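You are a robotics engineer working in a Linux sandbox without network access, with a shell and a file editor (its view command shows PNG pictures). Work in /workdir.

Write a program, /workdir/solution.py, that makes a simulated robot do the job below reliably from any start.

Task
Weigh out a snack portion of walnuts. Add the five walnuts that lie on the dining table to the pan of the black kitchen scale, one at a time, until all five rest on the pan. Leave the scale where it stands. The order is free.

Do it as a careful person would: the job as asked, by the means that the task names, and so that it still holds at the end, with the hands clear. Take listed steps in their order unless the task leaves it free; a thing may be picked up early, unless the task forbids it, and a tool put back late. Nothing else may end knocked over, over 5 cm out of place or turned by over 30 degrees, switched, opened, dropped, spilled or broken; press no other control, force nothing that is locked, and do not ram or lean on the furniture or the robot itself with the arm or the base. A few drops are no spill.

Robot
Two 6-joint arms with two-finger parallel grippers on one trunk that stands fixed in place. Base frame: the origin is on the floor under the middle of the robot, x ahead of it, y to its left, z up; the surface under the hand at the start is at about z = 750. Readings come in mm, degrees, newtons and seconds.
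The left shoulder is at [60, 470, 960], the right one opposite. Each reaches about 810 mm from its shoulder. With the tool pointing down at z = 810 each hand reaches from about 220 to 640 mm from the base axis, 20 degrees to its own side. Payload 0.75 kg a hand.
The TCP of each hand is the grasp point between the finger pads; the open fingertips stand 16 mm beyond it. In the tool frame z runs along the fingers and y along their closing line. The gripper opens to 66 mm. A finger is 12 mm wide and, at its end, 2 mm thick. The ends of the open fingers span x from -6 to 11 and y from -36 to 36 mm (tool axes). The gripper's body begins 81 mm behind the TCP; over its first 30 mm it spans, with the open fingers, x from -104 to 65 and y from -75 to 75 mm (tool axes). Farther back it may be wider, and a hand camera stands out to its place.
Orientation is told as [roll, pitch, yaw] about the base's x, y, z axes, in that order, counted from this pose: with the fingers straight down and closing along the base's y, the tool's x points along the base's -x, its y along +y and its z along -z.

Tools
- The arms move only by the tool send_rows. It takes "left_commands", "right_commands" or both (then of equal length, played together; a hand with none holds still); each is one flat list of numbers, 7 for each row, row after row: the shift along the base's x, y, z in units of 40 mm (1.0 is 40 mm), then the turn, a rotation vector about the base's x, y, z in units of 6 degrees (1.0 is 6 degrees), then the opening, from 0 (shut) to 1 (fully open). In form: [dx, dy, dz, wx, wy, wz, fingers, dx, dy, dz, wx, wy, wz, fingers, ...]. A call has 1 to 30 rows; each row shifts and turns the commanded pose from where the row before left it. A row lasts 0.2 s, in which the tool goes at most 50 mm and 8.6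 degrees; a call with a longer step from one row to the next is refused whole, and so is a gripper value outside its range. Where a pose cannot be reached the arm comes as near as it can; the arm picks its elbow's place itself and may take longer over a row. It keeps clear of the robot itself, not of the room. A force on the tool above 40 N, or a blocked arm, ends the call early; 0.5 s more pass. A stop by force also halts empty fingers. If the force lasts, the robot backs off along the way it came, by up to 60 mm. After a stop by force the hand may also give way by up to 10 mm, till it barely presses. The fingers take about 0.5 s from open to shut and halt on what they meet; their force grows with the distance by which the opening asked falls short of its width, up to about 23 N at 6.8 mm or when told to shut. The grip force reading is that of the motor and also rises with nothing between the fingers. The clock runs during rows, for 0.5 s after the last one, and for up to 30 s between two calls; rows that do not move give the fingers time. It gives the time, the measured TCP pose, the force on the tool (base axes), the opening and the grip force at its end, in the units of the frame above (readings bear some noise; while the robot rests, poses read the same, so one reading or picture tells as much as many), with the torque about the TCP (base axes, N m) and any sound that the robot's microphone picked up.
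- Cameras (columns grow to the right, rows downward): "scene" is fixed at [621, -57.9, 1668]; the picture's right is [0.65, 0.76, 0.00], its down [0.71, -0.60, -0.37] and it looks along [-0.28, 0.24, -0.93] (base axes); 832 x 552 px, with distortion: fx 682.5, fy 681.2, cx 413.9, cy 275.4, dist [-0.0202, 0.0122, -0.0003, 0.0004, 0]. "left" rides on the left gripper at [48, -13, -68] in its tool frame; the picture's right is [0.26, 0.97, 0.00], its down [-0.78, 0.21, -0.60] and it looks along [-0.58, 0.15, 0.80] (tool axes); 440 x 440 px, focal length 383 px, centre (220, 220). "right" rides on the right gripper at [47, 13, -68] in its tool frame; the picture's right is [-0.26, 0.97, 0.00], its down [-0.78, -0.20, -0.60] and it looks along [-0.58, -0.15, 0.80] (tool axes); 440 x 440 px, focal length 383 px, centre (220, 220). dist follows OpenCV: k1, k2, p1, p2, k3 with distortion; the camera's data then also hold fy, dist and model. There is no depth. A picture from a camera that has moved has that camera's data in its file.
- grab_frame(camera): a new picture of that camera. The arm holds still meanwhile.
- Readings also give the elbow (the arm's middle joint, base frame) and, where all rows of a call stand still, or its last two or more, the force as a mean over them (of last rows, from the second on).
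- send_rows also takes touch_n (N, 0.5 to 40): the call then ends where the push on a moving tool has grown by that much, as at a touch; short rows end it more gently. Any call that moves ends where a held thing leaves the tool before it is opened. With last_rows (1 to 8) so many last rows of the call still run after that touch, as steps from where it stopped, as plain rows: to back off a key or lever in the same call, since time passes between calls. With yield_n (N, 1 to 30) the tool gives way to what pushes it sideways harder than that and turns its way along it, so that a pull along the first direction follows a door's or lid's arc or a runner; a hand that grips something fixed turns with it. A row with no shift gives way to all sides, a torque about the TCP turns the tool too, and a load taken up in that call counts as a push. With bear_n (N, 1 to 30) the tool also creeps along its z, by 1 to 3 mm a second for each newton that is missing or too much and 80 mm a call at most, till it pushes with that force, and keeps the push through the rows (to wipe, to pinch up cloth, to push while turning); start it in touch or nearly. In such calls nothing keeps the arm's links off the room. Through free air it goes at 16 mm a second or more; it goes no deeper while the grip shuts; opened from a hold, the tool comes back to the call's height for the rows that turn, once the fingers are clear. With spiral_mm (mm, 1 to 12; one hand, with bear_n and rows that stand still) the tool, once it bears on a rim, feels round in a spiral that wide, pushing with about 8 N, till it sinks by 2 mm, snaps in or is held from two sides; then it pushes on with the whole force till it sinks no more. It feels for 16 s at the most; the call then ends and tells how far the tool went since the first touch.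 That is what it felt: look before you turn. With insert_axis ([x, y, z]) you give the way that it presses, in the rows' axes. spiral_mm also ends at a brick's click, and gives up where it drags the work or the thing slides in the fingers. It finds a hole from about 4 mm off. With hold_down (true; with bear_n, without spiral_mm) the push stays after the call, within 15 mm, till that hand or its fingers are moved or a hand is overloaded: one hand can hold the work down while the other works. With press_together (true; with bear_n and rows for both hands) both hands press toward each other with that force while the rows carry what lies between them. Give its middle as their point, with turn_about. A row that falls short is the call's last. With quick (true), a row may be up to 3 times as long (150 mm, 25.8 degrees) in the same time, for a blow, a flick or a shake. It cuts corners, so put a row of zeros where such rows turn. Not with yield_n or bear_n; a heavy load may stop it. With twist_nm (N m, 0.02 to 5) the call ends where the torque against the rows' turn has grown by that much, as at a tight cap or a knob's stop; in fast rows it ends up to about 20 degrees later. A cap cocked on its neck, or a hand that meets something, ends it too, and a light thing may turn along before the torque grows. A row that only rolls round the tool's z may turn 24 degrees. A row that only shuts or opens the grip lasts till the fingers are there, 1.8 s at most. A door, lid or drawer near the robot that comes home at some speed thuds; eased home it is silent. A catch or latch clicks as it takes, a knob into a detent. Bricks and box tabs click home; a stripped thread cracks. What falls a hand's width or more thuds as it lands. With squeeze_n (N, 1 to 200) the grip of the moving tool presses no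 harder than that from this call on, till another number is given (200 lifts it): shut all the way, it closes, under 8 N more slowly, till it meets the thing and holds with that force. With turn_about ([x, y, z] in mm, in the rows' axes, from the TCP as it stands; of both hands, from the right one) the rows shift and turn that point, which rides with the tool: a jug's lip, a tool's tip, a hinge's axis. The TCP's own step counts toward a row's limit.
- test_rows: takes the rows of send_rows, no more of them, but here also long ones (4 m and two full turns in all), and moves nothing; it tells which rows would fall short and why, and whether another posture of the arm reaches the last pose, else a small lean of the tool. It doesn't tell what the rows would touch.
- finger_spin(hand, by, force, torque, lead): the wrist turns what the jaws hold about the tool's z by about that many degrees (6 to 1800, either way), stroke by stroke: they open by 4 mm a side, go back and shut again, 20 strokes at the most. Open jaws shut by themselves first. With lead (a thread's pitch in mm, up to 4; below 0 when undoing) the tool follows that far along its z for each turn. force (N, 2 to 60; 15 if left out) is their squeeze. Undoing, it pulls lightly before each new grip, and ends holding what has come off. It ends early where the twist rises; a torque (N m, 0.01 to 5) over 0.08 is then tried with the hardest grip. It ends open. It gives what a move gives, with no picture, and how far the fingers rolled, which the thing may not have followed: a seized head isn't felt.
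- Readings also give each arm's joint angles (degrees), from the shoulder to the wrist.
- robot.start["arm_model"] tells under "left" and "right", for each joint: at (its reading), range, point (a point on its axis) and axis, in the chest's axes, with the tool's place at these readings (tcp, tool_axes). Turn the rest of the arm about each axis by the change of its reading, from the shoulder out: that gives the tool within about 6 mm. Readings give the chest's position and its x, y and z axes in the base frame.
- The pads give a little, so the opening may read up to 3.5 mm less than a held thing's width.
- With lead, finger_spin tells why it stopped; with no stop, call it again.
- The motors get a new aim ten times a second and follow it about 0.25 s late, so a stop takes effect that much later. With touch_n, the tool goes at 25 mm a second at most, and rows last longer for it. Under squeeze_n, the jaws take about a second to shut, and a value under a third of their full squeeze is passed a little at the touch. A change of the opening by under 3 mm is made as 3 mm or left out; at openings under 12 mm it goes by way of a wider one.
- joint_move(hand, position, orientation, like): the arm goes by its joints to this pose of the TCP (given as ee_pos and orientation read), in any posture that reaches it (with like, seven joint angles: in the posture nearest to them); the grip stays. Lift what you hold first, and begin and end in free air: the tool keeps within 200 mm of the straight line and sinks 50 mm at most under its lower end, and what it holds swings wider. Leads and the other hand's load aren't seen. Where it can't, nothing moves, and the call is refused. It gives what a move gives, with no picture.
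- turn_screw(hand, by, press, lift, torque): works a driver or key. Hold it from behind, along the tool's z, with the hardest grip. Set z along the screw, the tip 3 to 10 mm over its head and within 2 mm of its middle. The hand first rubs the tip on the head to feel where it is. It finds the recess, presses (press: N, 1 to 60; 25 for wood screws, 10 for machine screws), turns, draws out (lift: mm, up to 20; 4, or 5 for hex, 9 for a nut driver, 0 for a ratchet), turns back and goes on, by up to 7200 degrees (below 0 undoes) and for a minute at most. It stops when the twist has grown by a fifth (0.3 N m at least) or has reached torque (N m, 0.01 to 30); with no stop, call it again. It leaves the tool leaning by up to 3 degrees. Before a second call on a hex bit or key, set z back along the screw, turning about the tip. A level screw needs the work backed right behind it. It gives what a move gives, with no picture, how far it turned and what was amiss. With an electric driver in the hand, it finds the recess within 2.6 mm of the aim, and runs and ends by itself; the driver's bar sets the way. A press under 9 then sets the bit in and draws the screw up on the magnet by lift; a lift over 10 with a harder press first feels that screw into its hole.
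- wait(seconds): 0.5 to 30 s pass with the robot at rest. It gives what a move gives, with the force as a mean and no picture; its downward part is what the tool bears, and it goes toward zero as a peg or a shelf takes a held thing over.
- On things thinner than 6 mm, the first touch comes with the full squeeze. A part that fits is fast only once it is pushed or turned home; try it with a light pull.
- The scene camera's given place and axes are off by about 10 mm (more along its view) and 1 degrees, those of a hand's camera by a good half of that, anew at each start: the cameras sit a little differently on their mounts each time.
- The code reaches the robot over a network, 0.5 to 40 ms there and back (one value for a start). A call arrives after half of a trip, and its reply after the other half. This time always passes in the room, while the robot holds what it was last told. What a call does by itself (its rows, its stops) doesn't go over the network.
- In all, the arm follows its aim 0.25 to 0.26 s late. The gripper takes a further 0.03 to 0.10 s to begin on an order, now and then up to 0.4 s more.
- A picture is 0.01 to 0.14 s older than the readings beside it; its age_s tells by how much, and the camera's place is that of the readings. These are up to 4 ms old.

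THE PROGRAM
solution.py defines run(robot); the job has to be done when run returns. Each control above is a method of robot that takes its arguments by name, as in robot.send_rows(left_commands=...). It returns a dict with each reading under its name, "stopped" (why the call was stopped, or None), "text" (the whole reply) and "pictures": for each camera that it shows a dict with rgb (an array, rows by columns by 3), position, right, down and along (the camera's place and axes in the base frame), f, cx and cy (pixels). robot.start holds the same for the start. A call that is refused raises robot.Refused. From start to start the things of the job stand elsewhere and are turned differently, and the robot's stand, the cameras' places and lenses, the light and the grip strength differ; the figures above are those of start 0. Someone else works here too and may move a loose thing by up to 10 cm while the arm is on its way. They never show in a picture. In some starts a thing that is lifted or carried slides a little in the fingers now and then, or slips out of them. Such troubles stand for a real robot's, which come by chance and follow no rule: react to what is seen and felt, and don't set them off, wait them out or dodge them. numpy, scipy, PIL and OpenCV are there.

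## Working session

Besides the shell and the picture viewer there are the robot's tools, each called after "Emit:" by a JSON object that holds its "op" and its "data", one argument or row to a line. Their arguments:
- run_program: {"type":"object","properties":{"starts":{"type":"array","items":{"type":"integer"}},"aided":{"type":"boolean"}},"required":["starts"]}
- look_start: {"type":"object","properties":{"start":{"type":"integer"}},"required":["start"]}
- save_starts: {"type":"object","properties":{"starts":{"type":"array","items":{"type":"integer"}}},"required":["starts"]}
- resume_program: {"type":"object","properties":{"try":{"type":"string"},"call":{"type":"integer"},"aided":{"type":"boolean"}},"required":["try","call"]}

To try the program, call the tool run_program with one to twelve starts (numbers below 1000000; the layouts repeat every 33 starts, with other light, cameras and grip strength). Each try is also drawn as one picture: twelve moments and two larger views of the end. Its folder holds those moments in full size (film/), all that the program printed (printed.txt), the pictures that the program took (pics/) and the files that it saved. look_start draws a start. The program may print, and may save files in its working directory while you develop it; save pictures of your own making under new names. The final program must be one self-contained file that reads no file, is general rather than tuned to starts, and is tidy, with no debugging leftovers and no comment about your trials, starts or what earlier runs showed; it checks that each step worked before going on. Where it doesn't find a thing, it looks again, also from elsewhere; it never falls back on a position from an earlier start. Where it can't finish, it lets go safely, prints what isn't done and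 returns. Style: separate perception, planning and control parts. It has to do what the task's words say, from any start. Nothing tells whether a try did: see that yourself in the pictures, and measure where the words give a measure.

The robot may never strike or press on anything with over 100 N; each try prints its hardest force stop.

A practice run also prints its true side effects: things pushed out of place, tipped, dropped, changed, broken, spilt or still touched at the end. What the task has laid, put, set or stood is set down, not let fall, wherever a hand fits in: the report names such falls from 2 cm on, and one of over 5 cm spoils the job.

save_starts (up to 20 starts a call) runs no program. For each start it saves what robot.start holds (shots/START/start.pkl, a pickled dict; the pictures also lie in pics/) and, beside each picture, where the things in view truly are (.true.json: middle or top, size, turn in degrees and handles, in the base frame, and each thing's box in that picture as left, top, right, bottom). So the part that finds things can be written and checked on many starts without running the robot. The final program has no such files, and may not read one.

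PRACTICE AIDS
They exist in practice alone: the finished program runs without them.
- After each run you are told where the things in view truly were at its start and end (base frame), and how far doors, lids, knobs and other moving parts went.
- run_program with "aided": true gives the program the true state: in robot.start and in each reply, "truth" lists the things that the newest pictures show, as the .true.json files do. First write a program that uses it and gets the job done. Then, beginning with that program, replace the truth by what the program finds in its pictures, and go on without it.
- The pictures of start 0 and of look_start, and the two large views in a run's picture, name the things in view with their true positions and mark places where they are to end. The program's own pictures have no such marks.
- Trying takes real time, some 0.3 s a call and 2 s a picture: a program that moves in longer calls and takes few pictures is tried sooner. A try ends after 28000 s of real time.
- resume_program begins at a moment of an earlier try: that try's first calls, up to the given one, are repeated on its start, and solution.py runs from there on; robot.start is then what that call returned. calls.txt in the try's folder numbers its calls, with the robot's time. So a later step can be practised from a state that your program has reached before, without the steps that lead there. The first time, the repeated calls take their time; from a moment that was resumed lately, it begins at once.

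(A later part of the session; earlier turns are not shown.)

```bash
cd /workdir && sed -n 860,1400p core.py; cat my/devtail.py; cat my/mk.sh
```

```text
        levels = max(start[0][2], end[0][2]) + self.CARRY_HEIGHTS
        gaps = np.array([self.obstacles.clearance((with_height(positions[:, :2], z), rotations), points,
                                                  self.others(walnut), TABLE_Z) for z in levels])

        def level(part):
            return levels[np.argmin(np.minimum(self.crowding_cost(part.min(axis=1)), 1e3) + 0.5 * levels)]

        rim = np.argmax(self.obstacles.scale.covers(positions))
        first, second = level(gaps[:, :rim + 1]), level(gaps[:, rim:])
        corners = [(0, first), (rim, first), (rim, second), (-1, second)]
        if first == second or rim == 0:
            corners = [(0, second), (-1, second)]
        return [chain.within_reach((with_height(positions[i, :2], z), rotations[i])) for i, z in corners]


def parking_poses(chain, view, middle):
    """Folded poses on the arm's own side, those first that hide least of the table round a point."""
    outward = np.sign(chain.shoulder[1])
    options = []
    for azimuth in outward * np.radians([-45, -20, 0, 20, 45, 65]):
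        pose = (with_height(chain.shoulder[:2] + 240 * np.array([np.cos(azimuth), np.sin(azimuth)]), PARK_Z),
                attitude(azimuth, 0.0))
        points = np.vstack([pose[0] + hand_points(FULL_OPENING) @ pose[1].T, *chain.posture(*pose)])
        hidden = view.position + (points - view.position) * (
            (TABLE_Z - view.position[2]) / np.minimum(points[:, 2:] - view.position[2], -1))
        nearest = np.linalg.norm(hidden[:, :2] - middle, axis=1).min()
        options.append((min(nearest, 480) - 20 * abs(azimuth), pose))
    return [pose for _, pose in sorted(options, key=lambda option: -option[0])]


def lookout_poses(chain):
    """High poses from which the hand's camera sweeps the table in front of the arm."""
    outward = np.sign(chain.shoulder[1])
    return [(with_height(chain.shoulder[:2] + radius * np.array([np.cos(azimuth), np.sin(azimuth)]), PARK_Z - 40),
             attitude(azimuth, np.radians(lean)))
            for radius, lean, azimuths in ((260, -15, (15, -20, -55)), (450, -5, (-55, -30, -5)))
            for azimuth in outward * np.radians(azimuths)]


# ---------------------------------------------------------------- control

class Setback(Exception):
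    """A step did not work; the job goes on from a new look at the table."""


class Arm:
    """Moves one arm in true coordinates, making up for its joints' friction and sag."""

    PLAY = np.radians([0.18, 0.08, 0.40, 0.12, 0.22, 0.15])
    LOADED_PLAY = np.radians([0.0, 1.05, 0.10, 0.0, 0.0, 0.0]) / 500  # per mm of the tool's lever
    SAG = np.radians([0.0, 1.25, 0.65, 0.0, 0.0, 0.0]) / 500
    FINE_JOINTS = [1, 3, 4]  # shoulder, forearm roll and wrist

    def __init__(self, robot, side, world):
        self.robot, self.side, self.world = robot, side, world
        self.chain = Chain(robot.start["arm_model"][side], np.array(robot.start["chest position"]))
        self.gauge = FingerGauge()
        self.lead = np.zeros(6)  # where each joint's command lies in its play, from -1 to 1
        self.opening = FULL_OPENING
        self.read(robot.start)

    def read(self, reply):
        rotation = Rotation.from_euler("xyz", reply[self.side + "_orientation"], degrees=True).as_matrix()
        self.reading = np.array(reply[self.side + "_ee_pos"], float), rotation @ TOOL_DOWN
        self.joints = self.chain.solve(self.reading, np.radians(reply[self.side + "_joint angles"])[Chain.WORKING])
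        self.width = reply[self.side + "_gripper_width"]

    @property
    def pose(self):
        return self.world.shifted(self.side, self.reading, self.chain.error_modes(self.joints))

    @property
    def holds_walnut(self):
        return self.opening == 0 and 2 * WALNUT_HALF_HEIGHT - 5 < self.width < 2 * WALNUT_RADIUS + 3

    def in_tool(self, point):
        position, rotation = self.pose
        return (point - position) @ rotation

    def shot(self, picture):
        """Wraps a picture of this hand's camera, and gauges the camera on the fingers if they are open."""
        view = View(picture)
        if self.width > FULL_OPENING - 1:
            position, rotation = self.reading
            self.gauge.add(view.placed((view.position - position) @ rotation, rotation.T @ view.axes))
            if self.gauge.offset is not None:
                self.world.set_mount(self.side, self.gauge.offset)
        return Shot(self.side, view, self.reading, self.chain.error_modes(self.joints))

    def move(self, pose, step=25.0, tolerance=25.0):
        """Goes to a true pose at up to `step` mm a row, and again while it is farther off than the tolerance."""
        joints = self._path(pose, np.linspace(0.125, 1, 8))[-1]
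        goal = self.chain.within_reach(self.world.shifted(self.side, pose, self.chain.error_modes(joints), -1), 3.0)
        for _ in range(3):
            distance = np.linalg.norm(goal[0] - self.reading[0])
            angle = np.degrees(np.linalg.norm(turn_between(self.reading[1], goal[1])))
            shares = np.linspace(0, 1, int(1.5 * max(distance / step, angle / 5.0, 2)) + 1)[1:]
            self._follow(self._path(goal, shares ** 2 * (3 - 2 * shares)))
            miss = np.linalg.norm(goal[0] - self.reading[0])
            if miss < tolerance:
                break
        if miss > tolerance + 4.0:
            raise Setback(f"the {self.side} hand stayed {miss:.0f} mm off its aim")

    def ease_onto(self, point, target):
        """Brings a point of the tool's axes the last few mm down to a target; returns the miss in those axes.

        Only shoulder and wrist work, and the shoulder never turns back, so that friction causes no jumps.
        """
        for _ in range(3):
            miss = self.in_tool(target) - point
            if np.hypot(*miss[:2]) < 1.5 and miss[2] < 1.0:
                break
            (_, rotation), jacobian = self.chain.forward(self.joints)
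            effect = rotation.T @ (jacobian[:3] + np.cross(jacobian[3:].T, rotation @ point).T)
            turns = np.zeros(6)
            turns[self.FINE_JOINTS] = lsq_linear(effect[:, self.FINE_JOINTS], miss, ([0, -0.06, -0.06], 0.06)).x
            self._follow(self.joints + np.outer([0.3, 0.7, 1.0], turns))
        return self.in_tool(target) - point

    def set_opening(self, opening, rows):
        """Opens or shuts the fingers evenly over some rows."""
        openings = np.linspace(self.width, opening, rows + 1)[1:]
        self.opening = opening
        self._send([[0.0] * 6 + [value] for value in [*openings, opening]])

    def _path(self, goal, shares):
        path = [self.joints]
        for waypoint in zip(*self.chain.between(self.reading, goal, shares)):
            path.append(self.chain.solve(self.chain.within_reach(waypoint, 1.0), path[-1]))
        return path[1:]

    def _give(self, joints):
        """Each joint's play and sag in a posture."""
        lever = self.chain.forward(joints)[1][2]
        return self.PLAY + self.LOADED_PLAY * np.abs(lever), self.SAG * lever

    def _command(self, joints):
        play, sag = self._give(joints)
        return self.chain.forward(joints + self.lead * play + sag)[0]

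    def _follow(self, path):
        """One move along joint angles, in which the command leads each joint by the play of its friction."""
        start, rows = self.joints, []
        command = self._command(start)
        for before, joints in zip([start, *path], path):
            play = self._give(joints)[0]
            self.lead = np.clip(self.lead + 10 * (joints - before) / play, -1, 1)
            last, command = command, self._command(joints)
            shift, turn = command[0] - last[0], np.degrees(turn_between(last[1], command[1]))
            parts = int(max(np.linalg.norm(shift) / 48, np.linalg.norm(turn) / 8)) + 1
            rows += [[*(shift / 40 / parts), *(turn / 6 / parts), self.opening]] * parts
        self._send(rows + [[0.0] * 6 + [self.opening]] * 2)
        stuck = np.abs(self.joints - start) < np.radians(0.15)
        self.lead = np.clip(self.lead + stuck * (path[-1] - self.joints) / play, -1, 1)

    def _send(self, rows):
        rows = np.array(rows)
        rows[:, 6] = np.clip(rows[:, 6] / FULL_OPENING, 0, 1)
        for first in range(0, len(rows), 30):
            try:
                reply = self.robot.send_rows(**{self.side + "_commands": rows[first:first + 30].ravel().tolist()})
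            except self.robot.Refused as refusal:
                raise Setback(f"a move of the {self.side} arm was refused ({refusal})") from refusal
            self.read(reply)
            if reply.get("stopped"):
                raise Setback(f"the {self.side} arm was stopped ({reply['stopped']})")


# ---------------------------------------------------------------- task

class Job:
    ROUNDS = 24
    TRIES_AT_ONE_PLACE = 4

    def __init__(self, robot):
        self.robot = robot
        self.world = World()
        self.arms = {side: Arm(robot, side, self.world) for side in SIDES}
        self.scene = None
        self.clutter = None
        self.scale_mark = None  # the shot that showed the scale, and two of its points there
        self.failures = []

    # Looking

    def shoot(self, camera, picture=None):
        picture = picture or self.robot.grab_frame(camera=camera)["pictures"][camera]
        if camera in self.arms:
            return self.arms[camera].shot(picture)
        view = View(picture)
        return Shot(camera, view, (view.position, np.eye(3)), np.eye(6, 13))

    @property
    def scale(self):
        """The scale where it was last seen, under the present estimate of the camera that saw it."""
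        shot, pixels = self.scale_mark
        middle, ahead = self.world.corrected(shot).on_level(pixels, PAN_Z)[:, :2]
        return Scale(middle, np.arctan2(*(ahead - middle)[::-1]))

    def mark_scale(self, shot):
        view = self.world.corrected(shot)
        scale = find_scale(view)
        if scale:
            self.scale_mark = shot, view.project(with_height(scale.to_base(np.array([[0.0, 0], [100, 0]])), PAN_Z))
        return scale is not None

    def observe(self, shot, ignoring=None):
        """The walnuts that a shot shows, with their sightings; one at the point `ignoring` is left out."""
        view = self.world.corrected(shot)
        height = view.position[2] - TABLE_Z
        sightings = find_walnuts(view, *((80, 560) if shot.camera in self.arms else (height - 50, 1.3 * height)))
        if ignoring is not None:
            sightings = [s for s in sightings if np.linalg.norm(s.pixel - view.project(ignoring)) > s.radius]
        return self.world.observe(shot, sightings, self.scale)

    def first_look(self):
        """Begins to gauge the cameras against each other, with the pictures of the start."""
        pictures = self.robot.start["pictures"]
        shots = [self.shoot(camera, pictures.get(camera)) for camera in World.CAMERAS]
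        self.scene = shots[0]
        if self.mark_scale(self.scene):
            for shot in shots:
                self.observe(shot)

    def table_shots(self):
        """Shots of the scene camera past the parked arms, then of each hand's camera from several places."""
        for choice in (0, 2):
            self.park(choice)
            yield self.shoot("scene")
        for arm in self.arms.values():
            self.park()
            for pose in lookout_poses(arm.chain):
                self.travel(arm, pose)
                yield self.shoot(arm.side)

    def survey(self):
        """Finds the scale, the walnuts and what is in the way anew, from as many places as it takes."""
        found_scale, waiting, seen, clutter = False, [], set(), 1
        for shot in self.table_shots():
            waiting.append(shot)
            found_scale = found_scale or self.mark_scale(shot)
            while found_scale and waiting:
                shot = waiting.pop(0)
                sightings = self.observe(shot)
                seen |= set(sightings)
                if shot.camera == "scene":
                    clutter = clutter & find_clutter(self.world.corrected(shot), self.scale, sightings.values())
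                    self.scene, self.clutter = shot, clutter
            if sum(not self.given_up(walnut) for walnut in seen) >= WALNUTS:
                break
        self.park()
        self.world.walnuts = [walnut for walnut in self.world.walnuts if walnut in seen]
        if not found_scale:
            raise Setback("the scale was not found")

    def follow(self, arm, walnut, reach):
        """Looks for a walnut from the hand; returns it and its place if it is within `reach` of where it was."""
        known, expected = set(self.world.walnuts), self.world.place(walnut)
        shot = self.shoot(arm.side)
        seen = self.observe(shot)
        if walnut not in seen:
            self.world.forget(walnut)
            near = {w: np.linalg.norm(self.world.place(w) - expected) for w in seen if w not in known}
            if min(near.values(), default=np.inf) > reach:
                raise Setback("the walnut is no longer where it was seen")
            walnut = min(near, key=near.get)
        return walnut, self.world.corrected(shot).on_level(seen[walnut].pixel, walnut.z)

    def gauge_camera(self, arm):
        """Shows the open fingers against other backgrounds until their outline is clear."""
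        for pose in lookout_poses(arm.chain):
            if arm.gauge.offset is None:
                self.travel(arm, pose)
                self.shoot(arm.side)

    def check_scale(self):
        if scale_has_left(self.world.corrected(self.scene), self.shoot("scene").view, self.scale):
            raise Setback("the scale is no longer where it was seen")

    # Keeping count

    def planner(self):
        obstacles = Obstacles(self.world.corrected(self.scene), self.clutter, self.scale)
        return Planner({side: arm.chain for side, arm in self.arms.items()}, self.world, obstacles, self.failures)

    def on_pan(self, walnut):
        return walnut.z > PAN_Z and self.scale.has_on_pan(self.world.place(walnut))

    def given_up(self, walnut):
        tries = sum(np.linalg.norm(plan.place - self.world.place(walnut)) < SAME_PLACE for plan in self.failures)
        return tries >= self.TRIES_AT_ONE_PLACE

    # Moving

    def travel(self, arm, pose):
        """Takes the empty hand to a pose by a way above everything on the table."""
        if np.linalg.norm(pose[0] - arm.pose[0]) < 25 and np.linalg.norm(turn_between(pose[1], arm.pose[1])) < 0.15:
            return
        if arm.pose[0][2] < TRAVEL_Z - 20:
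            arm.move(raised(arm.pose, TRAVEL_Z - arm.pose[0][2]), 35.0)
        arm.opening = FULL_OPENING
        if pose[0][2] < TRAVEL_Z - 20:
            arm.move(raised(pose, TRAVEL_Z - pose[0][2]), 35.0)
        arm.move(pose, 35.0)

    def park(self, choice=0):
        view = self.world.corrected(self.scene)
        middle = self.scale.middle if self.scale_mark else view.on_level(view.centre, TABLE_Z)[:2]
        for arm in sorted(self.arms.values(), key=lambda arm: arm.pose[0][2]):
            self.travel(arm, parking_poses(arm.chain, view, middle)[choice])

    def approach(self, arm, plan):
        """Brings the open fingers round the walnut, looking at each stop, and returns the final plan."""
        self.travel(arm, holding_at(plan.place, plan.pick, APPROACH[0]))
        walnut, place = self.follow(arm, plan.walnut, 20.0)
        first, plan = plan, self.planner().plan(arm.side, walnut)
        if plan is None:
            raise Setback(f"the {arm.side} arm cannot get at the walnut")
        if np.linalg.norm(turn_between(first.pick, plan.pick)) > np.radians(20):
            self.travel(arm, holding_at(place, plan.pick, APPROACH[0]))
            walnut, place = self.follow(arm, walnut, 10.0)
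        arm.move(holding_at(place, plan.pick, APPROACH[1]), 20.0, 8.0)
        walnut, place = self.follow(arm, walnut, 10.0)
        if arm.gauge.offset is None:
            self.gauge_camera(arm)
            raise Setback(f"the {arm.side} camera did not show the fingertips clearly")
        arm.opening = GRASP_OPENING
        for held in (APPROACH[2], plan.grip + [0, 0, 7]):
            arm.move(holding_at(place, plan.pick, held), 10.0, 6.0)
            walnut, place = self.follow(arm, walnut, 8.0)
        miss = arm.ease_onto(plan.grip, place)
        if abs(miss[0]) > 4.0 or miss[2] > 4.0:
            raise Setback("the fingers did not get round the walnut")
        return replace(plan, walnut=walnut, place=place)

    @staticmethod
    def check_hold(arm):
        if not arm.holds_walnut:
            raise Setback(f"no walnut is between the fingers, which are {arm.width:.0f} mm apart")

    def set_down(self, arm, held, point, rotation):
        """Lowers the held walnut onto the surface under a point, lets go and lifts the hand off."""
        arm.move(holding_at(point + 6 * UP, rotation, held), 8.0, 6.0)
        self.check_hold(arm)
        arm.ease_onto(held, point - UP)
        arm.set_opening(RELEASE_OPENING, 4)
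        arm.move(raised(arm.pose, 30.0), 8.0)

    def free_spot(self, arm, plan, held):
        """Looks at the spot from above it, and returns where the walnut is to lie."""
        position, rotation = arm.pose
        self.observe(self.shoot(arm.side), ignoring=position + rotation @ held)
        planner = self.planner()
        point = planner.resting_point(plan.spot)
        if planner.room(point, plan.walnut) < 0:
            raise Setback("the spot for the walnut is no longer free")
        return point

    def put_back(self, arm, plan, held, trail):
        """Returns a walnut that is still held along its trail; failing that, sets it down where the hand is."""
        if arm.holds_walnut:
            with suppress(Setback):
                for pose in reversed(trail):
                    arm.move(pose, 15.0)
                self.set_down(arm, held, plan.place, plan.pick)
        if arm.holds_walnut:
            position, rotation = arm.pose
            below = self.planner().resting_point(self.scale.to_local(position + rotation @ held))
            with suppress(Setback):
                self.set_down(arm, held, below, rotation)
        if arm.holds_walnut:
            arm.set_opening(RELEASE_OPENING, 4)

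    def transfer(self, plan):
        """Picks one walnut up, carries it low over the table and sets it down."""
        arm = self.arms[plan.side]
        plan = self.approach(arm, plan)
        planner = self.planner()
        held = arm.in_tool(plan.place) * [1, 0, 1]
        end = holding_at(planner.resting_point(plan.spot), plan.drop, held)
        way, trail = planner.carry_poses(arm.side, arm.pose, end, plan.walnut), []
        self.world.forget(plan.walnut)
        try:
            arm.set_opening(2 * WALNUT_RADIUS + 3, 2)
            arm.set_opening(0.0, 5)
            self.check_hold(arm)
            for pose in way:
                arm.move(pose, 15.0, 6.0)
                trail.append(pose)
                self.check_hold(arm)
                if len(trail) in (1, len(way)):
                    self.check_scale()
            point = self.free_spot(arm, plan, held)
            self.set_down(arm, held, point, plan.drop)
        except Setback:
            self.put_back(arm, plan, held, trail)
            raise
        arm.opening = FULL_OPENING
        arm.move(holding_at(point, plan.drop, APPROACH[1]), 15.0)
        self.observe(self.shoot(arm.side))

    def next_plan(self):
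        """Surveys the table and plans for one of the walnuts that are not on the pan; None if there is no way."""
        self.survey()
        loose = [w for w in self.world.walnuts if not self.on_pan(w) and not self.given_up(w)]
        return self.planner().next_plan(loose)

    def run(self):
        self.first_look()
        for _ in range(self.ROUNDS):
            plan = None
            try:
                plan = self.next_plan()
                if plan is None:
                    break
                self.transfer(plan)
            except Setback as setback:
                print(f"Looking again: {setback}.")
                self.failures += [plan] if plan else []
        else:
            with suppress(Setback):
                self.survey()
        self.report()

    def report(self):
        done = sum(self.on_pan(walnut) for walnut in self.world.walnuts)
        if done >= WALNUTS:
            print(f"Done: all {WALNUTS} walnuts rest on the pan.")
            return
        left = [np.round(self.world.place(w)[:2]).tolist() for w in self.world.walnuts if not self.on_pan(w)]
        print(f"Not done: {done} of {WALNUTS} walnuts rest on the pan. Could not be moved: {left}. "
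              f"Not found: {max(WALNUTS - done - len(left), 0)}.")


def run(robot):
    Job(robot).run()


# ---- development logging
import pickle, time, traceback


class Logged:
    def __init__(self, robot):
        self._r, self.start, self.Refused = robot, robot.start, robot.Refused
        self.log = [("start", {}, robot.start, "")]
        self.tag = ""
        self.t = 0

    def __getattr__(self, name):
        def call(**k):
            try:
                r = getattr(self._r, name)(**k)
            except self.Refused as e:
                print("REFUSED", name, e)
                raise
            where = ">".join(f"{f.name}:{f.lineno}" for f in traceback.extract_stack()[:-1] if f.filename.endswith("solution.py") and f.name not in ("run", "_send", "_follow", "shoot"))
            self.log.append((name, k, r, where))
            self.t = r.get("time_s", self.t)
            if r.get("stopped"):
                print("STOPPED", len(self.log) - 1, where, r["stopped"])
            extra = [l for l in r.get("text", "").split("\n") if "sound" in l.lower() or "heard" in l.lower()]
            if extra:
                print("SOUND", len(self.log) - 1, where, extra)
            return r
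        return call


def run(robot):
    np.set_printoptions(precision=1, suppress=True, linewidth=200)
    robot = Logged(robot)
    job = Job(robot)
    transfer, check = job.transfer, job.check_hold

    def logged_transfer(plan):
        z = plan.pick[:, 2]
        print(f"[{len(robot.log)} t={robot.t:.0f}] {plan.side} walnut {job.world.place(plan.walnut)} lean {np.degrees(np.arccos(-z[2])):.0f} spot {plan.spot} cost {plan.cost:.0f}", end=" ")
        return transfer(plan)

    job.transfer = logged_transfer
    ease = Arm.ease_onto

    def logged_ease(self, point, target):
        n, first = len(robot.log), self.in_tool(target) - point
        miss = ease(self, point, target)
        print(f"| {first}>{miss} n{len(robot.log) - n}", end="\n" if self.opening == 0 else " ")
        return miss

    Arm.ease_onto = logged_ease
    try:
        job.run()
    except BaseException:
        print(traceback.format_exc())
    Arm.ease_onto = ease
    moves = [e[2] for e in robot.log if e[0] == "send_rows"]
    print("maxF", max(np.linalg.norm(r[s + "_ft_force"]) for r in moves for s in SIDES).round(1), "shoulder", max(r[s + "_joint angles"][1] for r in moves for s in SIDES), "gauge", [round(float(a.gauge.share), 2) for a in job.arms.values()])
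    for entry in robot.log:
        for p in (entry[2].get("pictures") or {}).values():
            if entry[0] != "start" and "rgb" in p:
                p["png"] = cv2.imencode(".png", np.asarray(p.pop("rgb")))[1]
    pickle.dump(robot.log, open("log.pkl", "wb"))
#!/bin/sh
cd /workdir; cat core.py my/devtail.py > solution.py; python3 -c "import ast;ast.parse(open('solution.py').read())"
```

Emit:
{"op": "run_program", "data": {
  "starts": [42,48,64,65,60,68]
}}

```text
start 42: the program ran to its end; ended at 365 s after 212 calls; force stops 1, the hardest at 40 N; side effects: none; picture: runs/007_start42/film.png
truly, at the start (base frame, mm): walnut middle [427.0, -109.0, 761.0], turned -70.0 degrees; kitchen scale pan top [518.0, 100.0, 768.0], turned -90.0 degrees; walnut middle [594.0, -52.0, 761.0], turned 80.0 degrees; walnut middle [650.0, 270.0, 761.0], turned 140.0 degrees; walnut middle [567.0, 243.0, 761.0], turned 91.0 degrees; walnut middle [380.0, 242.0, 761.0], turned 98.0 degrees; kitchen scale tare button middle [414.0, 45.0, 769.0], slid to -0.0 (shut 0.0, open 2.0); kitchen scale middle [500.0, 100.0, 759.0], turned -90.0 degrees; mug middle [612.0, -154.0, 798.0], turned -50.0 degrees
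truly, at the end (base frame, mm): walnut middle [562.0, 67.0, 779.0], turned -94.0 degrees; kitchen scale pan top [518.0, 100.0, 768.0], turned -90.0 degrees; walnut middle [479.0, 60.0, 779.0], turned 126.0 degrees; walnut middle [558.0, 135.0, 779.0], turned 120.0 degrees; walnut middle [480.0, 140.0, 779.0], turned 78.0 degrees; walnut middle [519.0, 100.0, 779.0], turned 97.0 degrees
truly, parts that move: kitchen scale tare button slides from 0 (shut) to 2 (open) mm: -0 at the start, -0 to -0 on the way, -0 at the end; lunch box lid turns from 0 (shut) to 130 (open) degrees: -0 at the start, -0 to -0 on the way, -0 at the end
[4 t=10] right walnut [587.  -40.4 761. ] lean 50 spot [-20. -38.] cost 51 | [-1.  -0.2  6. ]>[ 1.8 -0.6  0.3] n3 | [2.7 0.6 5.8]>[2.6 0.8 1.3] n3
[34 t=61] left walnut [ 425.6 -105.   761. ] lean 35 spot [ 56. -38.] cost 24 | [ 0.3 -1.9  6.2]>[ 0.8  0.  -0.3] n2 | [3.8 0.2 5.9]>[ 0.5 -0.2  0.8] n1
Looking again: the scale is no longer where it was seen.
[64 t=118] left walnut [ 421.3 -110.9  761. ] lean 35 spot [ 56. -38.] cost 35 | [0.7 0.3 6.4]>[-1.9  0.4 -0.5] n3 | [ 2.4 -1.7  6.2]>[ 1.4 -1.3  0.2] n3
Looking again: the scale is no longer where it was seen.
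STOPPED 91 next_plan:1264>survey:1099>table_shots:1088>park:1170>travel:1164>move:957 stopped in row 3 (left hand): the force on the tool passed its limit at 40 N (the readings are from after the stop); the commanded pose is now the measured one
Looking again: the left arm was stopped (stopped in row 3 (left hand): the force on the tool passed its limit at 40 N (the readings are from after the stop); the commanded pose is now the measured one).
[95 t=176] right walnut [ 423.6 -113.3  761. ] lean 25 spot [ 56. -38.] cost 48 | [-0.6  1.7  6.3]>[-1.3  0.2 -0.5] n2 | [6.3 1.4 5.6]>[3.6 1.4 1.6] n3
[124 t=227] left walnut [644.8 267.4 761. ] lean 20 spot [56. 38.] cost 10 | [0.3 0.4 6.6]>[ 0.5 -0.7  0. ] n2 | [ 1.1 -0.8  6.8]>[ 1.4 -0.4  0.6] n3
solution.py:1337: RuntimeWarning: invalid value encountered in arccos
  print(f"[{len(robot.log)} t={robot.t:.0f}] {plan.side} walnut {job.world.place(plan.walnut)} lean {np.degrees(np.arccos(-z[2])):.0f} spot {plan.spot} cost {plan.cost:.0f}", end=" ")
[153 t=272] left walnut [565.9 241.5 761. ] lean nan spot [-20.  38.] cost 5 | [-2.3  1.2  4.9]>[ 0.5 -0.3 -2.3] n2 | [-0.6 -0.4  8.2]>[ 0.  -1.6  0.7] n3
[182 t=317] left walnut [380.5 240.7 761. ] lean 5 spot [18.  0.] cost 8 | [0.3 1.2 7. ]>[ 0.9 -0.5 -1.2] n3 | [ 0.8 -1.3  5. ]>[ 0.9 -1.2  0.8] n2
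Done: all 5 walnuts rest on the pan.
maxF 37.8 shoulder 66.8 gauge [0.8, 0.91]

start 48: the program ran to its end; ended at 233 s after 148 calls; force stops 0; side effects: none; picture: runs/007_start48/film.png
truly, at the start (base frame, mm): walnut middle [433.0, -148.0, 761.0], turned -171.0 degrees; kitchen scale pan top [518.0, 50.0, 768.0], turned -90.0 degrees; walnut middle [605.0, -88.0, 761.0], turned 132.0 degrees; walnut middle [659.0, 191.0, 761.0], turned -80.0 degrees; walnut middle [543.0, 196.0, 761.0], turned -168.0 degrees; walnut middle [402.0, 175.0, 761.0], turned 174.0 degrees; kitchen scale tare button middle [414.0, -5.0, 769.0], slid to -0.0 (shut 0.0, open 2.0); kitchen scale middle [500.0, 50.0, 759.0], turned -90.0 degrees; mug middle [612.0, -204.0, 798.0], turned -50.0 degrees; lunch box lid middle [780.0, 248.0, 804.0], turned to -0.0 degrees (shut 0.0, open 130.0); lunch box middle [780.0, 250.0, 775.0], turned 0.0 degrees; salt shaker middle [750.0, 50.0, 794.0], turned -90.0 degrees
truly, at the end (base frame, mm): walnut middle [483.0, 13.0, 779.0], turned -163.0 degrees; kitchen scale pan top [518.0, 50.0, 768.0], turned -90.0 degrees; walnut middle [560.0, 13.0, 779.0], turned 162.0 degrees; walnut middle [557.0, 87.0, 779.0], turned -102.0 degrees; walnut middle [480.0, 90.0, 779.0], turned -180.0 degrees; walnut middle [519.0, 50.0, 779.0], turned -172.0 degrees
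truly, parts that move: kitchen scale tare button slides from 0 (shut) to 2 (open) mm: -0 at the start, -0 to -0 on the way, -0 at the end; lunch box lid turns from 0 (shut) to 130 (open) degrees: -0 at the start, -0 to -0 on the way, -0 at the end
[4 t=9] right walnut [ 414.4 -153.   761. ] lean 10 spot [-20. -38.] cost 10 | [-0.3  1.   8.1]>[ 0.6 -0.3 -0.3] n1 | [1.3 1.  7.1]>[1.7 0.8 1.1] n3
[32 t=54] left walnut [657.9 187.2 761. ] lean 30 spot [56. 38.] cost 15 | [-0.9 -1.1  8.2]>[ 1.6 -0.4 -1. ] n3 | [ 0.3 -0.2  4.4]>[ 3.  -0.3  2.6] n3
[62 t=100] right walnut [600.1 -82.9 761. ] lean 50 spot [ 56. -38.] cost 47 | [0.8 0.6 5.4]>[0.5 0.3 0.1] n1 | [7.2 3.2 5.6]>[3.  0.2 1.5] n3
[90 t=144] left walnut [535.5 197.1 761. ] lean 5 spot [-20.  38.] cost 4 | [0.1 0.1 9.9]>[-0.5 -0.2 -1.9] n1 | [1.9 0.7 9.3]>[0.3 0.5 2.2] n3
[118 t=185] left walnut [400.3 176.3 761. ] lean 10 spot [18.  0.] cost 10 | [-0.   0.5  5. ]>[ 1.2 -0.1 -0. ] n3 | [1.7 0.  5.1]>[ 0.1  0.5 -0.2] n2
Done: all 5 walnuts rest on the pan.
maxF 31.7 shoulder 59.9 gauge [1.0, 1.0]

start 64: the program ran to its end; ended at 242 s after 147 calls; force stops 0; side effects: none; picture: runs/007_start64/film.png
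truly, at the start (base frame, mm): walnut middle [370.0, -75.0, 761.0], turned -100.0 degrees; kitchen scale pan top [568.0, 100.0, 768.0], turned -90.0 degrees; walnut middle [538.0, -29.0, 761.0], turned -178.0 degrees; walnut middle [573.0, 287.0, 761.0], turned 162.0 degrees; walnut middle [429.0, 307.0, 761.0], turned -83.0 degrees; walnut middle [325.0, 248.0, 761.0], turned -41.0 degrees; kitchen scale tare button middle [464.0, 45.0, 769.0], slid to -0.0 (shut 0.0, open 2.0); kitchen scale middle [550.0, 100.0, 759.0], turned -90.0 degrees; mug middle [662.0, -154.0, 798.0], turned -50.0 degrees
truly, at the end (base frame, mm): walnut middle [530.0, 138.0, 779.0], turned -75.0 degrees; kitchen scale pan top [568.0, 100.0, 768.0], turned -90.0 degrees; walnut middle [535.0, 63.0, 779.0], turned -178.0 degrees; walnut middle [608.0, 137.0, 779.0], turned 152.0 degrees; walnut middle [609.0, 59.0, 779.0], turned -51.0 degrees; walnut middle [570.0, 98.0, 779.0], turned -42.0 degrees
truly, parts that move: kitchen scale tare button slides from 0 (shut) to 2 (open) mm: -0 at the start, -0 to -0 on the way, -0 at the end; lunch box lid turns from 0 (shut) to 130 (open) degrees: -0 at the start, -0 to -0 on the way, -0 at the end
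[4 t=9] right walnut [525.5 -28.7 761. ] lean 25 spot [-20. -38.] cost 24 | [-1.1 -0.3  7.1]>[0.9 0.5 0.4] n1 | [-1.1  2.3  4.1]>[2.8 0.4 0.9] n3
[32 t=55] left walnut [359.7 -73.9 761. ] lean 15 spot [-20.  38.] cost 13 | [-0.  -0.5  7. ]>[-0.  -0.2 -1.6] n3 | [ 1.  -1.   4.3]>[ 0.  -0.6  2. ] n3
[62 t=104] left walnut [563.5 282.6 761. ] lean 10 spot [56. 38.] cost 10 | [-0.2  1.6  6.9]>[ 0.1  0.  -0.8] n1 | [ 2.3 -2.6  4.9]>[ 1.5 -0.7  0.3] n3
[90 t=146] left walnut [319.  246.9 761. ] lean 5 spot [18.  0.] cost 16 | [-0.9 -0.4  6.9]>[-0.4 -0.3  0. ] n1 | [ 2.  -1.7  6.2]>[-0.5 -0.5  0.1] n1
[118 t=191] left walnut [423.5 304.6 761. ] lean 20 spot [ 56. -38.] cost 26 | [ 0.8 -0.9  5.8]>[1.  0.6 0.2] n1 | [ 7.4 -0.7  5.3]>[ 1.8 -0.1  0.8] n3
Done: all 5 walnuts rest on the pan.
maxF 28.2 shoulder 62.4 gauge [0.93, 1.0]

start 65: the program ran to its end; ended at 236 s after 146 calls; force stops 0; side effects: none; picture: runs/007_start65/film.png
truly, at the start (base frame, mm): walnut middle [510.0, -174.0, 761.0], turned -157.0 degrees; kitchen scale pan top [568.0, 0.0, 768.0], turned -90.0 degrees; walnut middle [633.0, -146.0, 761.0], turned 158.0 degrees; walnut middle [659.0, 124.0, 761.0], turned -73.0 degrees; walnut middle [536.0, 150.0, 761.0], turned -7.0 degrees; walnut middle [465.0, 181.0, 761.0], turned -101.0 degrees; kitchen scale tare button middle [464.0, -55.0, 769.0], slid to -0.0 (shut 0.0, open 2.0); kitchen scale middle [550.0, 0.0, 759.0], turned -90.0 degrees; mug middle [662.0, -254.0, 798.0], turned -50.0 degrees
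truly, at the end (base frame, mm): walnut middle [530.0, -36.0, 779.0], turned -148.0 degrees; kitchen scale pan top [568.0, 0.0, 768.0], turned -90.0 degrees; walnut middle [608.0, -34.0, 779.0], turned -167.0 degrees; walnut middle [606.0, 39.0, 779.0], turned -74.0 degrees; walnut middle [530.0, 40.0, 779.0], turned -14.0 degrees; walnut middle [570.0, 0.0, 779.0], turned -104.0 degrees
truly, parts that move: kitchen scale tare button slides from 0 (shut) to 2 (open) mm: -0 at the start, -0 to -0 on the way, -0 at the end; lunch box lid turns from 0 (shut) to 130 (open) degrees: -0 at the start, -0 to -0 on the way, -0 at the end
[4 t=9] right walnut [ 512.7 -179.3  761. ] lean 10 spot [-20. -38.] cost 11 | [ 0.4 -0.3  6.3]>[-0.1 -0.4  0.5] n1 | [1.  1.4 5.8]>[2.7 0.8 2.1] n3
[32 t=55] right walnut [ 633.5 -152.7  761. ] lean 35 spot [ 56. -38.] cost 27 | [ 1.5 -1.6  5.6]>[-0.5  0.9 -0. ] n2 | [1.7 1.  4.7]>[-0.2 -0.2  1. ] n1
[59 t=97] left walnut [535.5 141.1 761. ] lean 15 spot [-20.  38.] cost 11 | [-0.8  0.6  6.8]>[ 0.1 -1.4  0.7] n1 | [1.  0.3 6.2]>[ 1.9 -0.3  2. ] n3
[87 t=141] left walnut [464.4 178.5 761. ] lean 20 spot [18.  0.] cost 25 | [0.1 0.4 7. ]>[0.3 0.5 0.5] n1 | [ 3.4 -2.   5.2]>[ 0.7 -0.4  0.7] n2
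[120 t=194] left walnut [658.9 122.3 761. ] lean 40 spot [56. 38.] cost 34 | [-1.2  2.6  5.7]>[-0.  -1.  -0.4] n2 | [ 0.7 -0.8  1.3]>[ 1.1 -0.3  0.9] n1
Done: all 5 walnuts rest on the pan.
maxF 31.6 shoulder 61.8 gauge [1.0, 1.0]

start 60: the program ran to its end; ended at 241 s after 150 calls; force stops 0; side effects: none; picture: runs/007_start60/film.png
truly, at the start (base frame, mm): walnut middle [461.0, -66.0, 761.0], turned -55.0 degrees; kitchen scale pan top [568.0, 100.0, 768.0], turned -90.0 degrees; walnut middle [538.0, -32.0, 761.0], turned -22.0 degrees; walnut middle [627.0, 272.0, 761.0], turned 121.0 degrees; walnut middle [523.0, 262.0, 761.0], turned -157.0 degrees; walnut middle [409.0, 215.0, 761.0], turned 93.0 degrees; kitchen scale tare button middle [464.0, 45.0, 769.0], slid to -0.0 (shut 0.0, open 2.0); kitchen scale middle [550.0, 100.0, 759.0], turned -90.0 degrees; mug middle [662.0, -154.0, 798.0], turned -50.0 degrees; lunch box lid middle [830.0, 298.0, 804.0], turned to -0.0 degrees (shut 0.0, open 130.0)
truly, at the end (base frame, mm): walnut middle [533.0, 138.0, 779.0], turned -36.0 degrees; kitchen scale pan top [568.0, 100.0, 768.0], turned -90.0 degrees; walnut middle [537.0, 68.0, 779.0], turned -17.0 degrees; walnut middle [612.0, 59.0, 779.0], turned 102.0 degrees; walnut middle [570.0, 99.0, 779.0], turned 176.0 degrees; walnut middle [608.0, 138.0, 779.0], turned 99.0 degrees
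truly, parts that move: kitchen scale tare button slides from 0 (shut) to 2 (open) mm: -0 at the start, -0 to -0 on the way, -0 at the end; lunch box lid turns from 0 (shut) to 130 (open) degrees: -0 at the start, -0 to -0 on the way, -0 at the end
[4 t=9] right walnut [544.6 -38.  761. ] lean 25 spot [-20. -38.] cost 34 | [0.9 0.1 7.6]>[-1.1 -0.4 -1.2] n3 | [6.4 1.1 5.8]>[0.9 0.2 0.6] n2
[33 t=57] left walnut [458.1 -60.6 761. ] lean 30 spot [-20.  38.] cost 18 | [ 1.3 -0.   5.3]>[-0.6 -0.5  0.2] n2 | [ 4.9 -1.2  6.6]>[1.9 0.2 1.8] n3
[64 t=107] left walnut [401.7 221.5 761. ] lean 10 spot [56. 38.] cost 12 | [ 0.  -0.7  6.3]>[ 1.  -0.   0.1] n1 | [1.  0.2 4.4]>[0.5 0.3 0.4] n1
[92 t=150] left walnut [514.8 267.7 761. ] lean 10 spot [18.  0.] cost 18 | [ 1.4 -1.2  7. ]>[0.9 0.6 0.6] n1 | [0.6 0.8 3.7]>[0.4 0.1 0.4] n1
[120 t=192] left walnut [618.1 279.  761. ] lean 20 spot [ 56. -38.] cost 20 | [-0.3 -0.7  6.2]>[-0.6  1.  -0.4] n3 | [1.8 0.8 4.7]>[ 0.9  0.2 -0.5] n2
Done: all 5 walnuts rest on the pan.
maxF 30.3 shoulder 65.3 gauge [0.97, 0.92]

start 68: the program ran to its end; ended at 244 s after 152 calls; force stops 0; side effects: none; picture: runs/007_start68/film.png
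truly, at the start (base frame, mm): walnut middle [411.0, -102.0, 761.0], turned 125.0 degrees; kitchen scale pan top [518.0, 50.0, 768.0], turned -90.0 degrees; walnut middle [533.0, -100.0, 761.0], turned -122.0 degrees; walnut middle [590.0, 229.0, 761.0], turned -129.0 degrees; walnut middle [461.0, 252.0, 761.0], turned -39.0 degrees; walnut middle [362.0, 190.0, 761.0], turned 86.0 degrees; kitchen scale tare button middle [414.0, -5.0, 769.0], slid to -0.0 (shut 0.0, open 2.0); mug middle [612.0, -204.0, 798.0], turned -50.0 degrees; kitchen scale middle [500.0, 50.0, 759.0], turned -90.0 degrees; empty seltzer can middle [750.0, -250.0, 811.0], turned -90.0 degrees; lunch box lid middle [780.0, 248.0, 804.0], turned to -0.0 degrees (shut 0.0, open 130.0); lunch box middle [780.0, 250.0, 775.0], turned 0.0 degrees
truly, at the end (base frame, mm): walnut middle [483.0, 83.0, 779.0], turned 146.0 degrees; kitchen scale pan top [518.0, 50.0, 768.0], turned -90.0 degrees; walnut middle [483.0, 15.0, 779.0], turned -82.0 degrees; walnut middle [555.0, 87.0, 779.0], turned -140.0 degrees; walnut middle [555.0, 10.0, 779.0], turned -33.0 degrees; walnut middle [517.0, 47.0, 779.0], turned 81.0 degrees
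truly, parts that move: kitchen scale tare button slides from 0 (shut) to 2 (open) mm: -0 at the start, -0 to -0 on the way, -0 at the end; lunch box lid turns from 0 (shut) to 130 (open) degrees: -0 at the start, -0 to -0 on the way, -0 at the end
[6 t=12] right walnut [538.3 -94.4 761. ] lean 20 spot [-20. -38.] cost 13 | [0.5 0.6 6. ]>[ 0.5 -0.4  0.3] n2 | [1.  0.9 6.4]>[1.4 1.2 0.6] n3
[35 t=59] left walnut [ 409.6 -103.   761. ] lean 30 spot [-20.  38.] cost 19 | [ 1.8 -3.1  6.6]>[ 0.5 -0.8 -0.5] n2 | [1.4 0.5 5.4]>[1.9 0.4 1.7] n3
[66 t=109] left walnut [589.7 227.2 761. ] lean 10 spot [56. 38.] cost 9 | [0.6 0.6 7.3]>[ 0.2  1.  -0.9] n1 | [ 1.9 -1.8  5.7]>[ 1.2 -0.6  1.4] n3
[94 t=151] left walnut [364.7 190.7 761. ] lean 10 spot [18.  0.] cost 13 | [-0.   0.2  7.9]>[ 1.   0.7 -0.9] n2 | [1.4 0.3 6.8]>[-0.8  1.1  0.5] n1
[123 t=196] left walnut [463.5 250.8 761. ] lean 15 spot [ 56. -38.] cost 22 | [-0.3  1.2  6.8]>[ 0.3 -0.   0. ] n1 | [5.2 1.2 7.1]>[1.  0.5 1. ] n3
Done: all 5 walnuts rest on the pan.
maxF 30.9 shoulder 60.6 gauge [0.93, 0.79]
```

```bash
cd /workdir && cat my/lg.py; python3 my/lg.py 007_start42 44 96 | cut -c1-260
```

```text
import pickle,cv2,numpy as np,sys,glob
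def load(run):
    d=(glob.glob(f'/workdir/runs/{run}') or sorted(glob.glob(f'/workdir/runs/{run}*')))[0]
    log=pickle.load(open(d+'/log.pkl','rb'))
    for e in log:
        for p in (e[2].get('pictures') or {}).values():
            if 'png' in p: p['rgb']=cv2.imdecode(p.pop('png'),1)
    return log
def sheet(ims,out,cols=4,h=330):
    ims=[cv2.resize(i,(int(i.shape[1]*h/i.shape[0]),h),interpolation=cv2.INTER_AREA) for i in ims]
    w=max(i.shape[1] for i in ims); ims=[np.pad(i,((0,0),(0,w-i.shape[1]),(0,0))) for i in ims]
    while len(ims)%cols: ims.append(ims[0]*0)
    cv2.imwrite(out,np.vstack([np.hstack(ims[k:k+cols]) for k in range(0,len(ims),cols)]))
if __name__=='__main__':
    log=load(sys.argv[1]); a,b=int(sys.argv[2]),int(sys.argv[3]); ims=[]
    for i,(n,k,r,w) in enumerate(log):
        if not a<=i<=b: continue
        if n=='send_rows':
            s='left' if 'left_commands' in k else 'right'
            print(i,w.split('>',1)[-1],s[0],len(k[s+'_commands'])//7,r['time_s'],r[s+'_ee_pos'],r[s+'_orientation'],'w',r[s+'_gripper_width'],r[s+'_grip_force'],'F',r[s+'_ft_force'])
        elif n=='grab_frame':
            print(i,w.split('>',1)[-1],k)
            if k['camera']!='scene' or len(sys.argv)>4:
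                im=r['pictures'][k['camera']]['rgb'][:,:,::-1].copy(); cv2.putText(im,str(i),(5,25),0,0.9,(0,255,255),2); ims.append(im)
    if ims: sheet(ims,'my/a.png')
44 transfer:1237>approach:1190>follow:1119 {'camera': 'left'}
45 transfer:1237>approach:1189>move:957 l 5 83.0 [414.0, -107.7, 777.0] [4.1, -35.8, -52.1] w 45.9 0.1 F [-12.5, 25.2, 5.1]
46 transfer:1237>approach:1190>follow:1119 {'camera': 'left'}
47 transfer:1237>approach:1191>logged_ease:1345>ease_onto:977 l 5 84.6 [415.2, -112.9, 773.1] [4.0, -37.1, -52.8] w 45.9 0.1 F [-5.7, 9.3, 4.6]
48 transfer:1237>approach:1191>logged_ease:1345>ease_onto:977 l 5 86.1 [415.1, -112.0, 771.8] [3.8, -36.7, -52.5] w 45.9 0.1 F [-6.8, 10.3, 3.9]
49 transfer:1244>set_opening:984 l 3 87.5 [415.2, -111.0, 770.3] [3.9, -36.4, -52.7] w 29.1 0.0 F [-3.2, 5.4, 5.4]
50 transfer:1245>set_opening:984 l 6 89.5 [415.5, -110.9, 770.3] [3.9, -36.3, -52.4] w 24.2 33.2 F [-11.0, 21.1, 5.1]
51 transfer:1248>move:957 l 5 91.0 [413.2, -112.3, 807.8] [3.7, -36.7, -52.5] w 24.2 32.8 F [12.6, -24.1, -8.9]
52 transfer:1252>check_scale:1137 {'camera': 'scene'}
53 transfer:1248>move:957 l 23 96.2 [549.0, 60.8, 805.8] [3.8, -24.6, -42.9] w 24.2 33.1 F [16.3, -14.9, -8.2]
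54 transfer:1252>check_scale:1137 {'camera': 'scene'}
55 transfer:1256>put_back:1224>move:957 l 5 97.7 [547.1, 58.6, 806.2] [3.5, -24.7, -43.1] w 24.2 33.4 F [15.5, -14.4, -6.1]
56 transfer:1256>put_back:1224>move:957 l 23 102.8 [415.6, -111.2, 806.6] [3.6, -36.5, -51.9] w 24.2 33.5 F [-11.4, 23.5, 4.8]
57 transfer:1256>put_back:1225>set_down:1203>move:957 l 7 104.8 [415.1, -111.9, 778.0] [4.3, -35.9, -52.4] w 24.2 33.3 F [-13.3, 25.1, 5.8]
58 transfer:1256>put_back:1225>set_down:1205>logged_ease:1345>ease_onto:977 l 5 106.3 [415.5, -111.9, 771.9] [4.6, -35.9, -52.8] w 24.2 32.9 F [-10.7, 20.2, 7.2]
59 transfer:1256>put_back:1225>set_down:1206>set_opening:984 l 5 107.8 [415.5, -112.5, 771.6] [4.6, -36.0, -52.9] w 35.3 0.1 F [-11.2, 21.1, 4.6]
60 transfer:1256>put_back:1225>set_down:1207>move:957 l 7 109.7 [416.3, -111.7, 803.4] [5.0, -36.2, -52.9] w 35.3 0.0 F [14.1, -25.4, -9.0]
61 survey:1099>table_shots:1088>park:1170>travel:1160>move:957 l 9 112.1 [418.9, -107.2, 978.9] [5.1, -35.9, -51.2] w 35.3 0.0 F [-16.7, 33.0, -7.6]
62 survey:1099>table_shots:1088>park:1170>travel:1164>move:957 l 27 118.0 [298.7, 475.7, 1082.1] [3.5, 0.3, -0.4] w 66.0 0.1 F [13.4, -1.4, 4.6]
63 survey:1099>table_shots:1089 {'camera': 'scene'}
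64 transfer:1237>approach:1174>travel:1163>move:957 l 23 125.2 [329.8, -16.0, 981.8] [4.0, -36.1, -51.7] w 66.0 0.1 F [-5.1, 11.4, -0.1]
65 transfer:1237>approach:1174>travel:1164>move:957 l 6 126.9 [328.4, -16.5, 872.5] [3.9, -35.3, -52.8] w 66.0 0.1 F [0.7, -2.9, 5.5]
66 transfer:1237>approach:1175>follow:1119 {'camera': 'left'}
67 transfer:1237>approach:1182>move:957 l 8 129.6 [381.9, -73.3, 822.9] [3.5, -35.3, -52.3] w 66.0 0.1 F [-10.3, 19.0, 2.7]
68 transfer:1237>approach:1183>follow:1119 {'camera': 'left'}
69 transfer:1237>approach:1189>move:957 l 8 131.9 [403.1, -101.0, 794.4] [3.7, -35.7, -52.1] w 45.9 0.1 F [-12.6, 23.5, 4.1]
70 transfer:1237>approach:1190>follow:1119 {'camera': 'left'}
71 transfer:1237>approach:1189>move:957 l 5 133.5 [411.6, -109.5, 776.0] [3.7, -35.5, -52.0] w 45.9 0.0 F [-13.3, 25.1, 5.1]
72 transfer:1237>approach:1190>follow:1119 {'camera': 'left'}
73 transfer:1237>approach:1191>logged_ease:1345>ease_onto:977 l 5 135.1 [414.4, -112.7, 772.0] [4.7, -36.5, -53.6] w 45.9 0.1 F [-8.5, 15.1, 6.2]
74 transfer:1237>approach:1191>logged_ease:1345>ease_onto:977 l 5 136.7 [415.2, -111.6, 771.1] [4.8, -36.5, -53.1] w 45.9 0.1 F [-4.4, 10.5, 5.0]
75 transfer:1237>approach:1191>logged_ease:1345>ease_onto:977 l 5 138.2 [412.6, -111.0, 768.8] [3.9, -35.8, -52.5] w 45.9 0.2 F [-2.8, 2.7, 3.3]
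76 transfer:1244>set_opening:984 l 3 139.6 [412.3, -111.2, 768.4] [3.4, -35.7, -52.1] w 29.1 0.2 F [-9.5, 15.8, 4.8]
77 transfer:1245>set_opening:984 l 6 141.3 [412.4, -111.0, 768.5] [3.5, -35.6, -52.2] w 23.9 33.3 F [-11.4, 22.6, 5.9]
78 transfer:1248>move:957 l 5 142.8 [411.7, -110.6, 804.7] [4.1, -35.7, -52.7] w 23.9 32.9 F [11.3, -20.1, -8.3]
79 transfer:1252>check_scale:1137 {'camera': 'scene'}
80 transfer:1248>move:957 l 23 148.0 [548.0, 61.1, 803.7] [3.4, -24.9, -43.0] w 23.9 32.9 F [18.3, -16.2, -7.8]
81 transfer:1252>check_scale:1137 {'camera': 'scene'}
82 transfer:1256>put_back:1224>move:957 l 5 149.6 [548.0, 58.7, 805.3] [3.5, -24.7, -43.0] w 23.9 32.3 F [-8.5, 8.3, 4.6]
83 transfer:1256>put_back:1224>move:957 l 23 154.7 [412.6, -111.4, 803.2] [3.6, -35.4, -51.8] w 23.9 32.6 F [-7.8, 18.2, 5.4]
84 transfer:1256>put_back:1225>set_down:1203>move:957 l 7 156.6 [413.3, -108.4, 774.3] [3.9, -35.3, -52.2] w 23.9 32.5 F [-11.1, 18.3, 5.2]
85 transfer:1256>put_back:1225>set_down:1205>logged_ease:1345>ease_onto:977 l 5 158.1 [414.6, -110.8, 768.8] [3.8, -36.0, -52.1] w 23.9 33.0 F [-11.8, 23.0, 8.0]
86 transfer:1256>put_back:1225>set_down:1205>logged_ease:1345>ease_onto:977 l 5 159.6 [414.7, -110.9, 768.5] [3.0, -35.9, -51.6] w 23.9 32.5 F [-6.2, 12.5, 5.2]
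87 transfer:1256>put_back:1225>set_down:1205>logged_ease:1345>ease_onto:977 l 5 161.2 [414.6, -110.5, 768.6] [2.4, -35.7, -50.6] w 23.9 32.5 F [-3.1, 7.3, 4.5]
88 transfer:1256>put_back:1225>set_down:1206>set_opening:984 l 5 163.1 [413.5, -111.6, 768.7] [2.2, -35.9, -50.6] w 35.0 0.1 F [-0.1, 3.2, -0.8]
89 transfer:1256>put_back:1225>set_down:1207>move:957 l 7 165.0 [412.2, -109.9, 798.6] [2.1, -35.5, -50.6] w 35.3 0.1 F [11.5, -19.3, -8.0]
90 survey:1099>table_shots:1088>park:1170>travel:1160>move:957 l 9 167.4 [416.4, -107.5, 976.8] [2.3, -35.4, -48.7] w 35.3 0.1 F [-15.9, 30.2, -7.8]
91 survey:1099>table_shots:1088>park:1170>travel:1164>move:957 l 27 168.5 [417.0, -100.9, 985.9] [2.1, -35.7, -48.6] w 66.0 0.0 F [-15.6, 29.9, -6.8]
92 survey:1099>table_shots:1088>park:1170>travel:1164>move:957 l 27 174.4 [296.5, 468.4, 1053.2] [3.8, 2.0, -0.8] w 66.0 0.0 F [12.7, -1.3, 5.5]
93 survey:1099>table_shots:1088>park:1170>travel:1164>move:957 l 5 175.9 [297.2, 476.9, 1078.8] [3.6, 0.3, -0.2] w 66.0 0.0 F [1.2, -1.1, -9.0]
94 survey:1099>table_shots:1089 {'camera': 'scene'}
95 transfer:1237>approach:1174>travel:1163>move:957 r 27 185.1 [405.6, -222.7, 976.6] [-1.9, -23.0, 84.1] w 65.7 0.1 F [-12.0, -7.5, -1.9]
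96 transfer:1237>approach:1174>travel:1164>move:957 r 5 186.7 [404.0, -224.3, 885.4] [-1.9, -23.4, 84.0] w 65.7 0.2 F [2.2, 0.7, 7.3]
```

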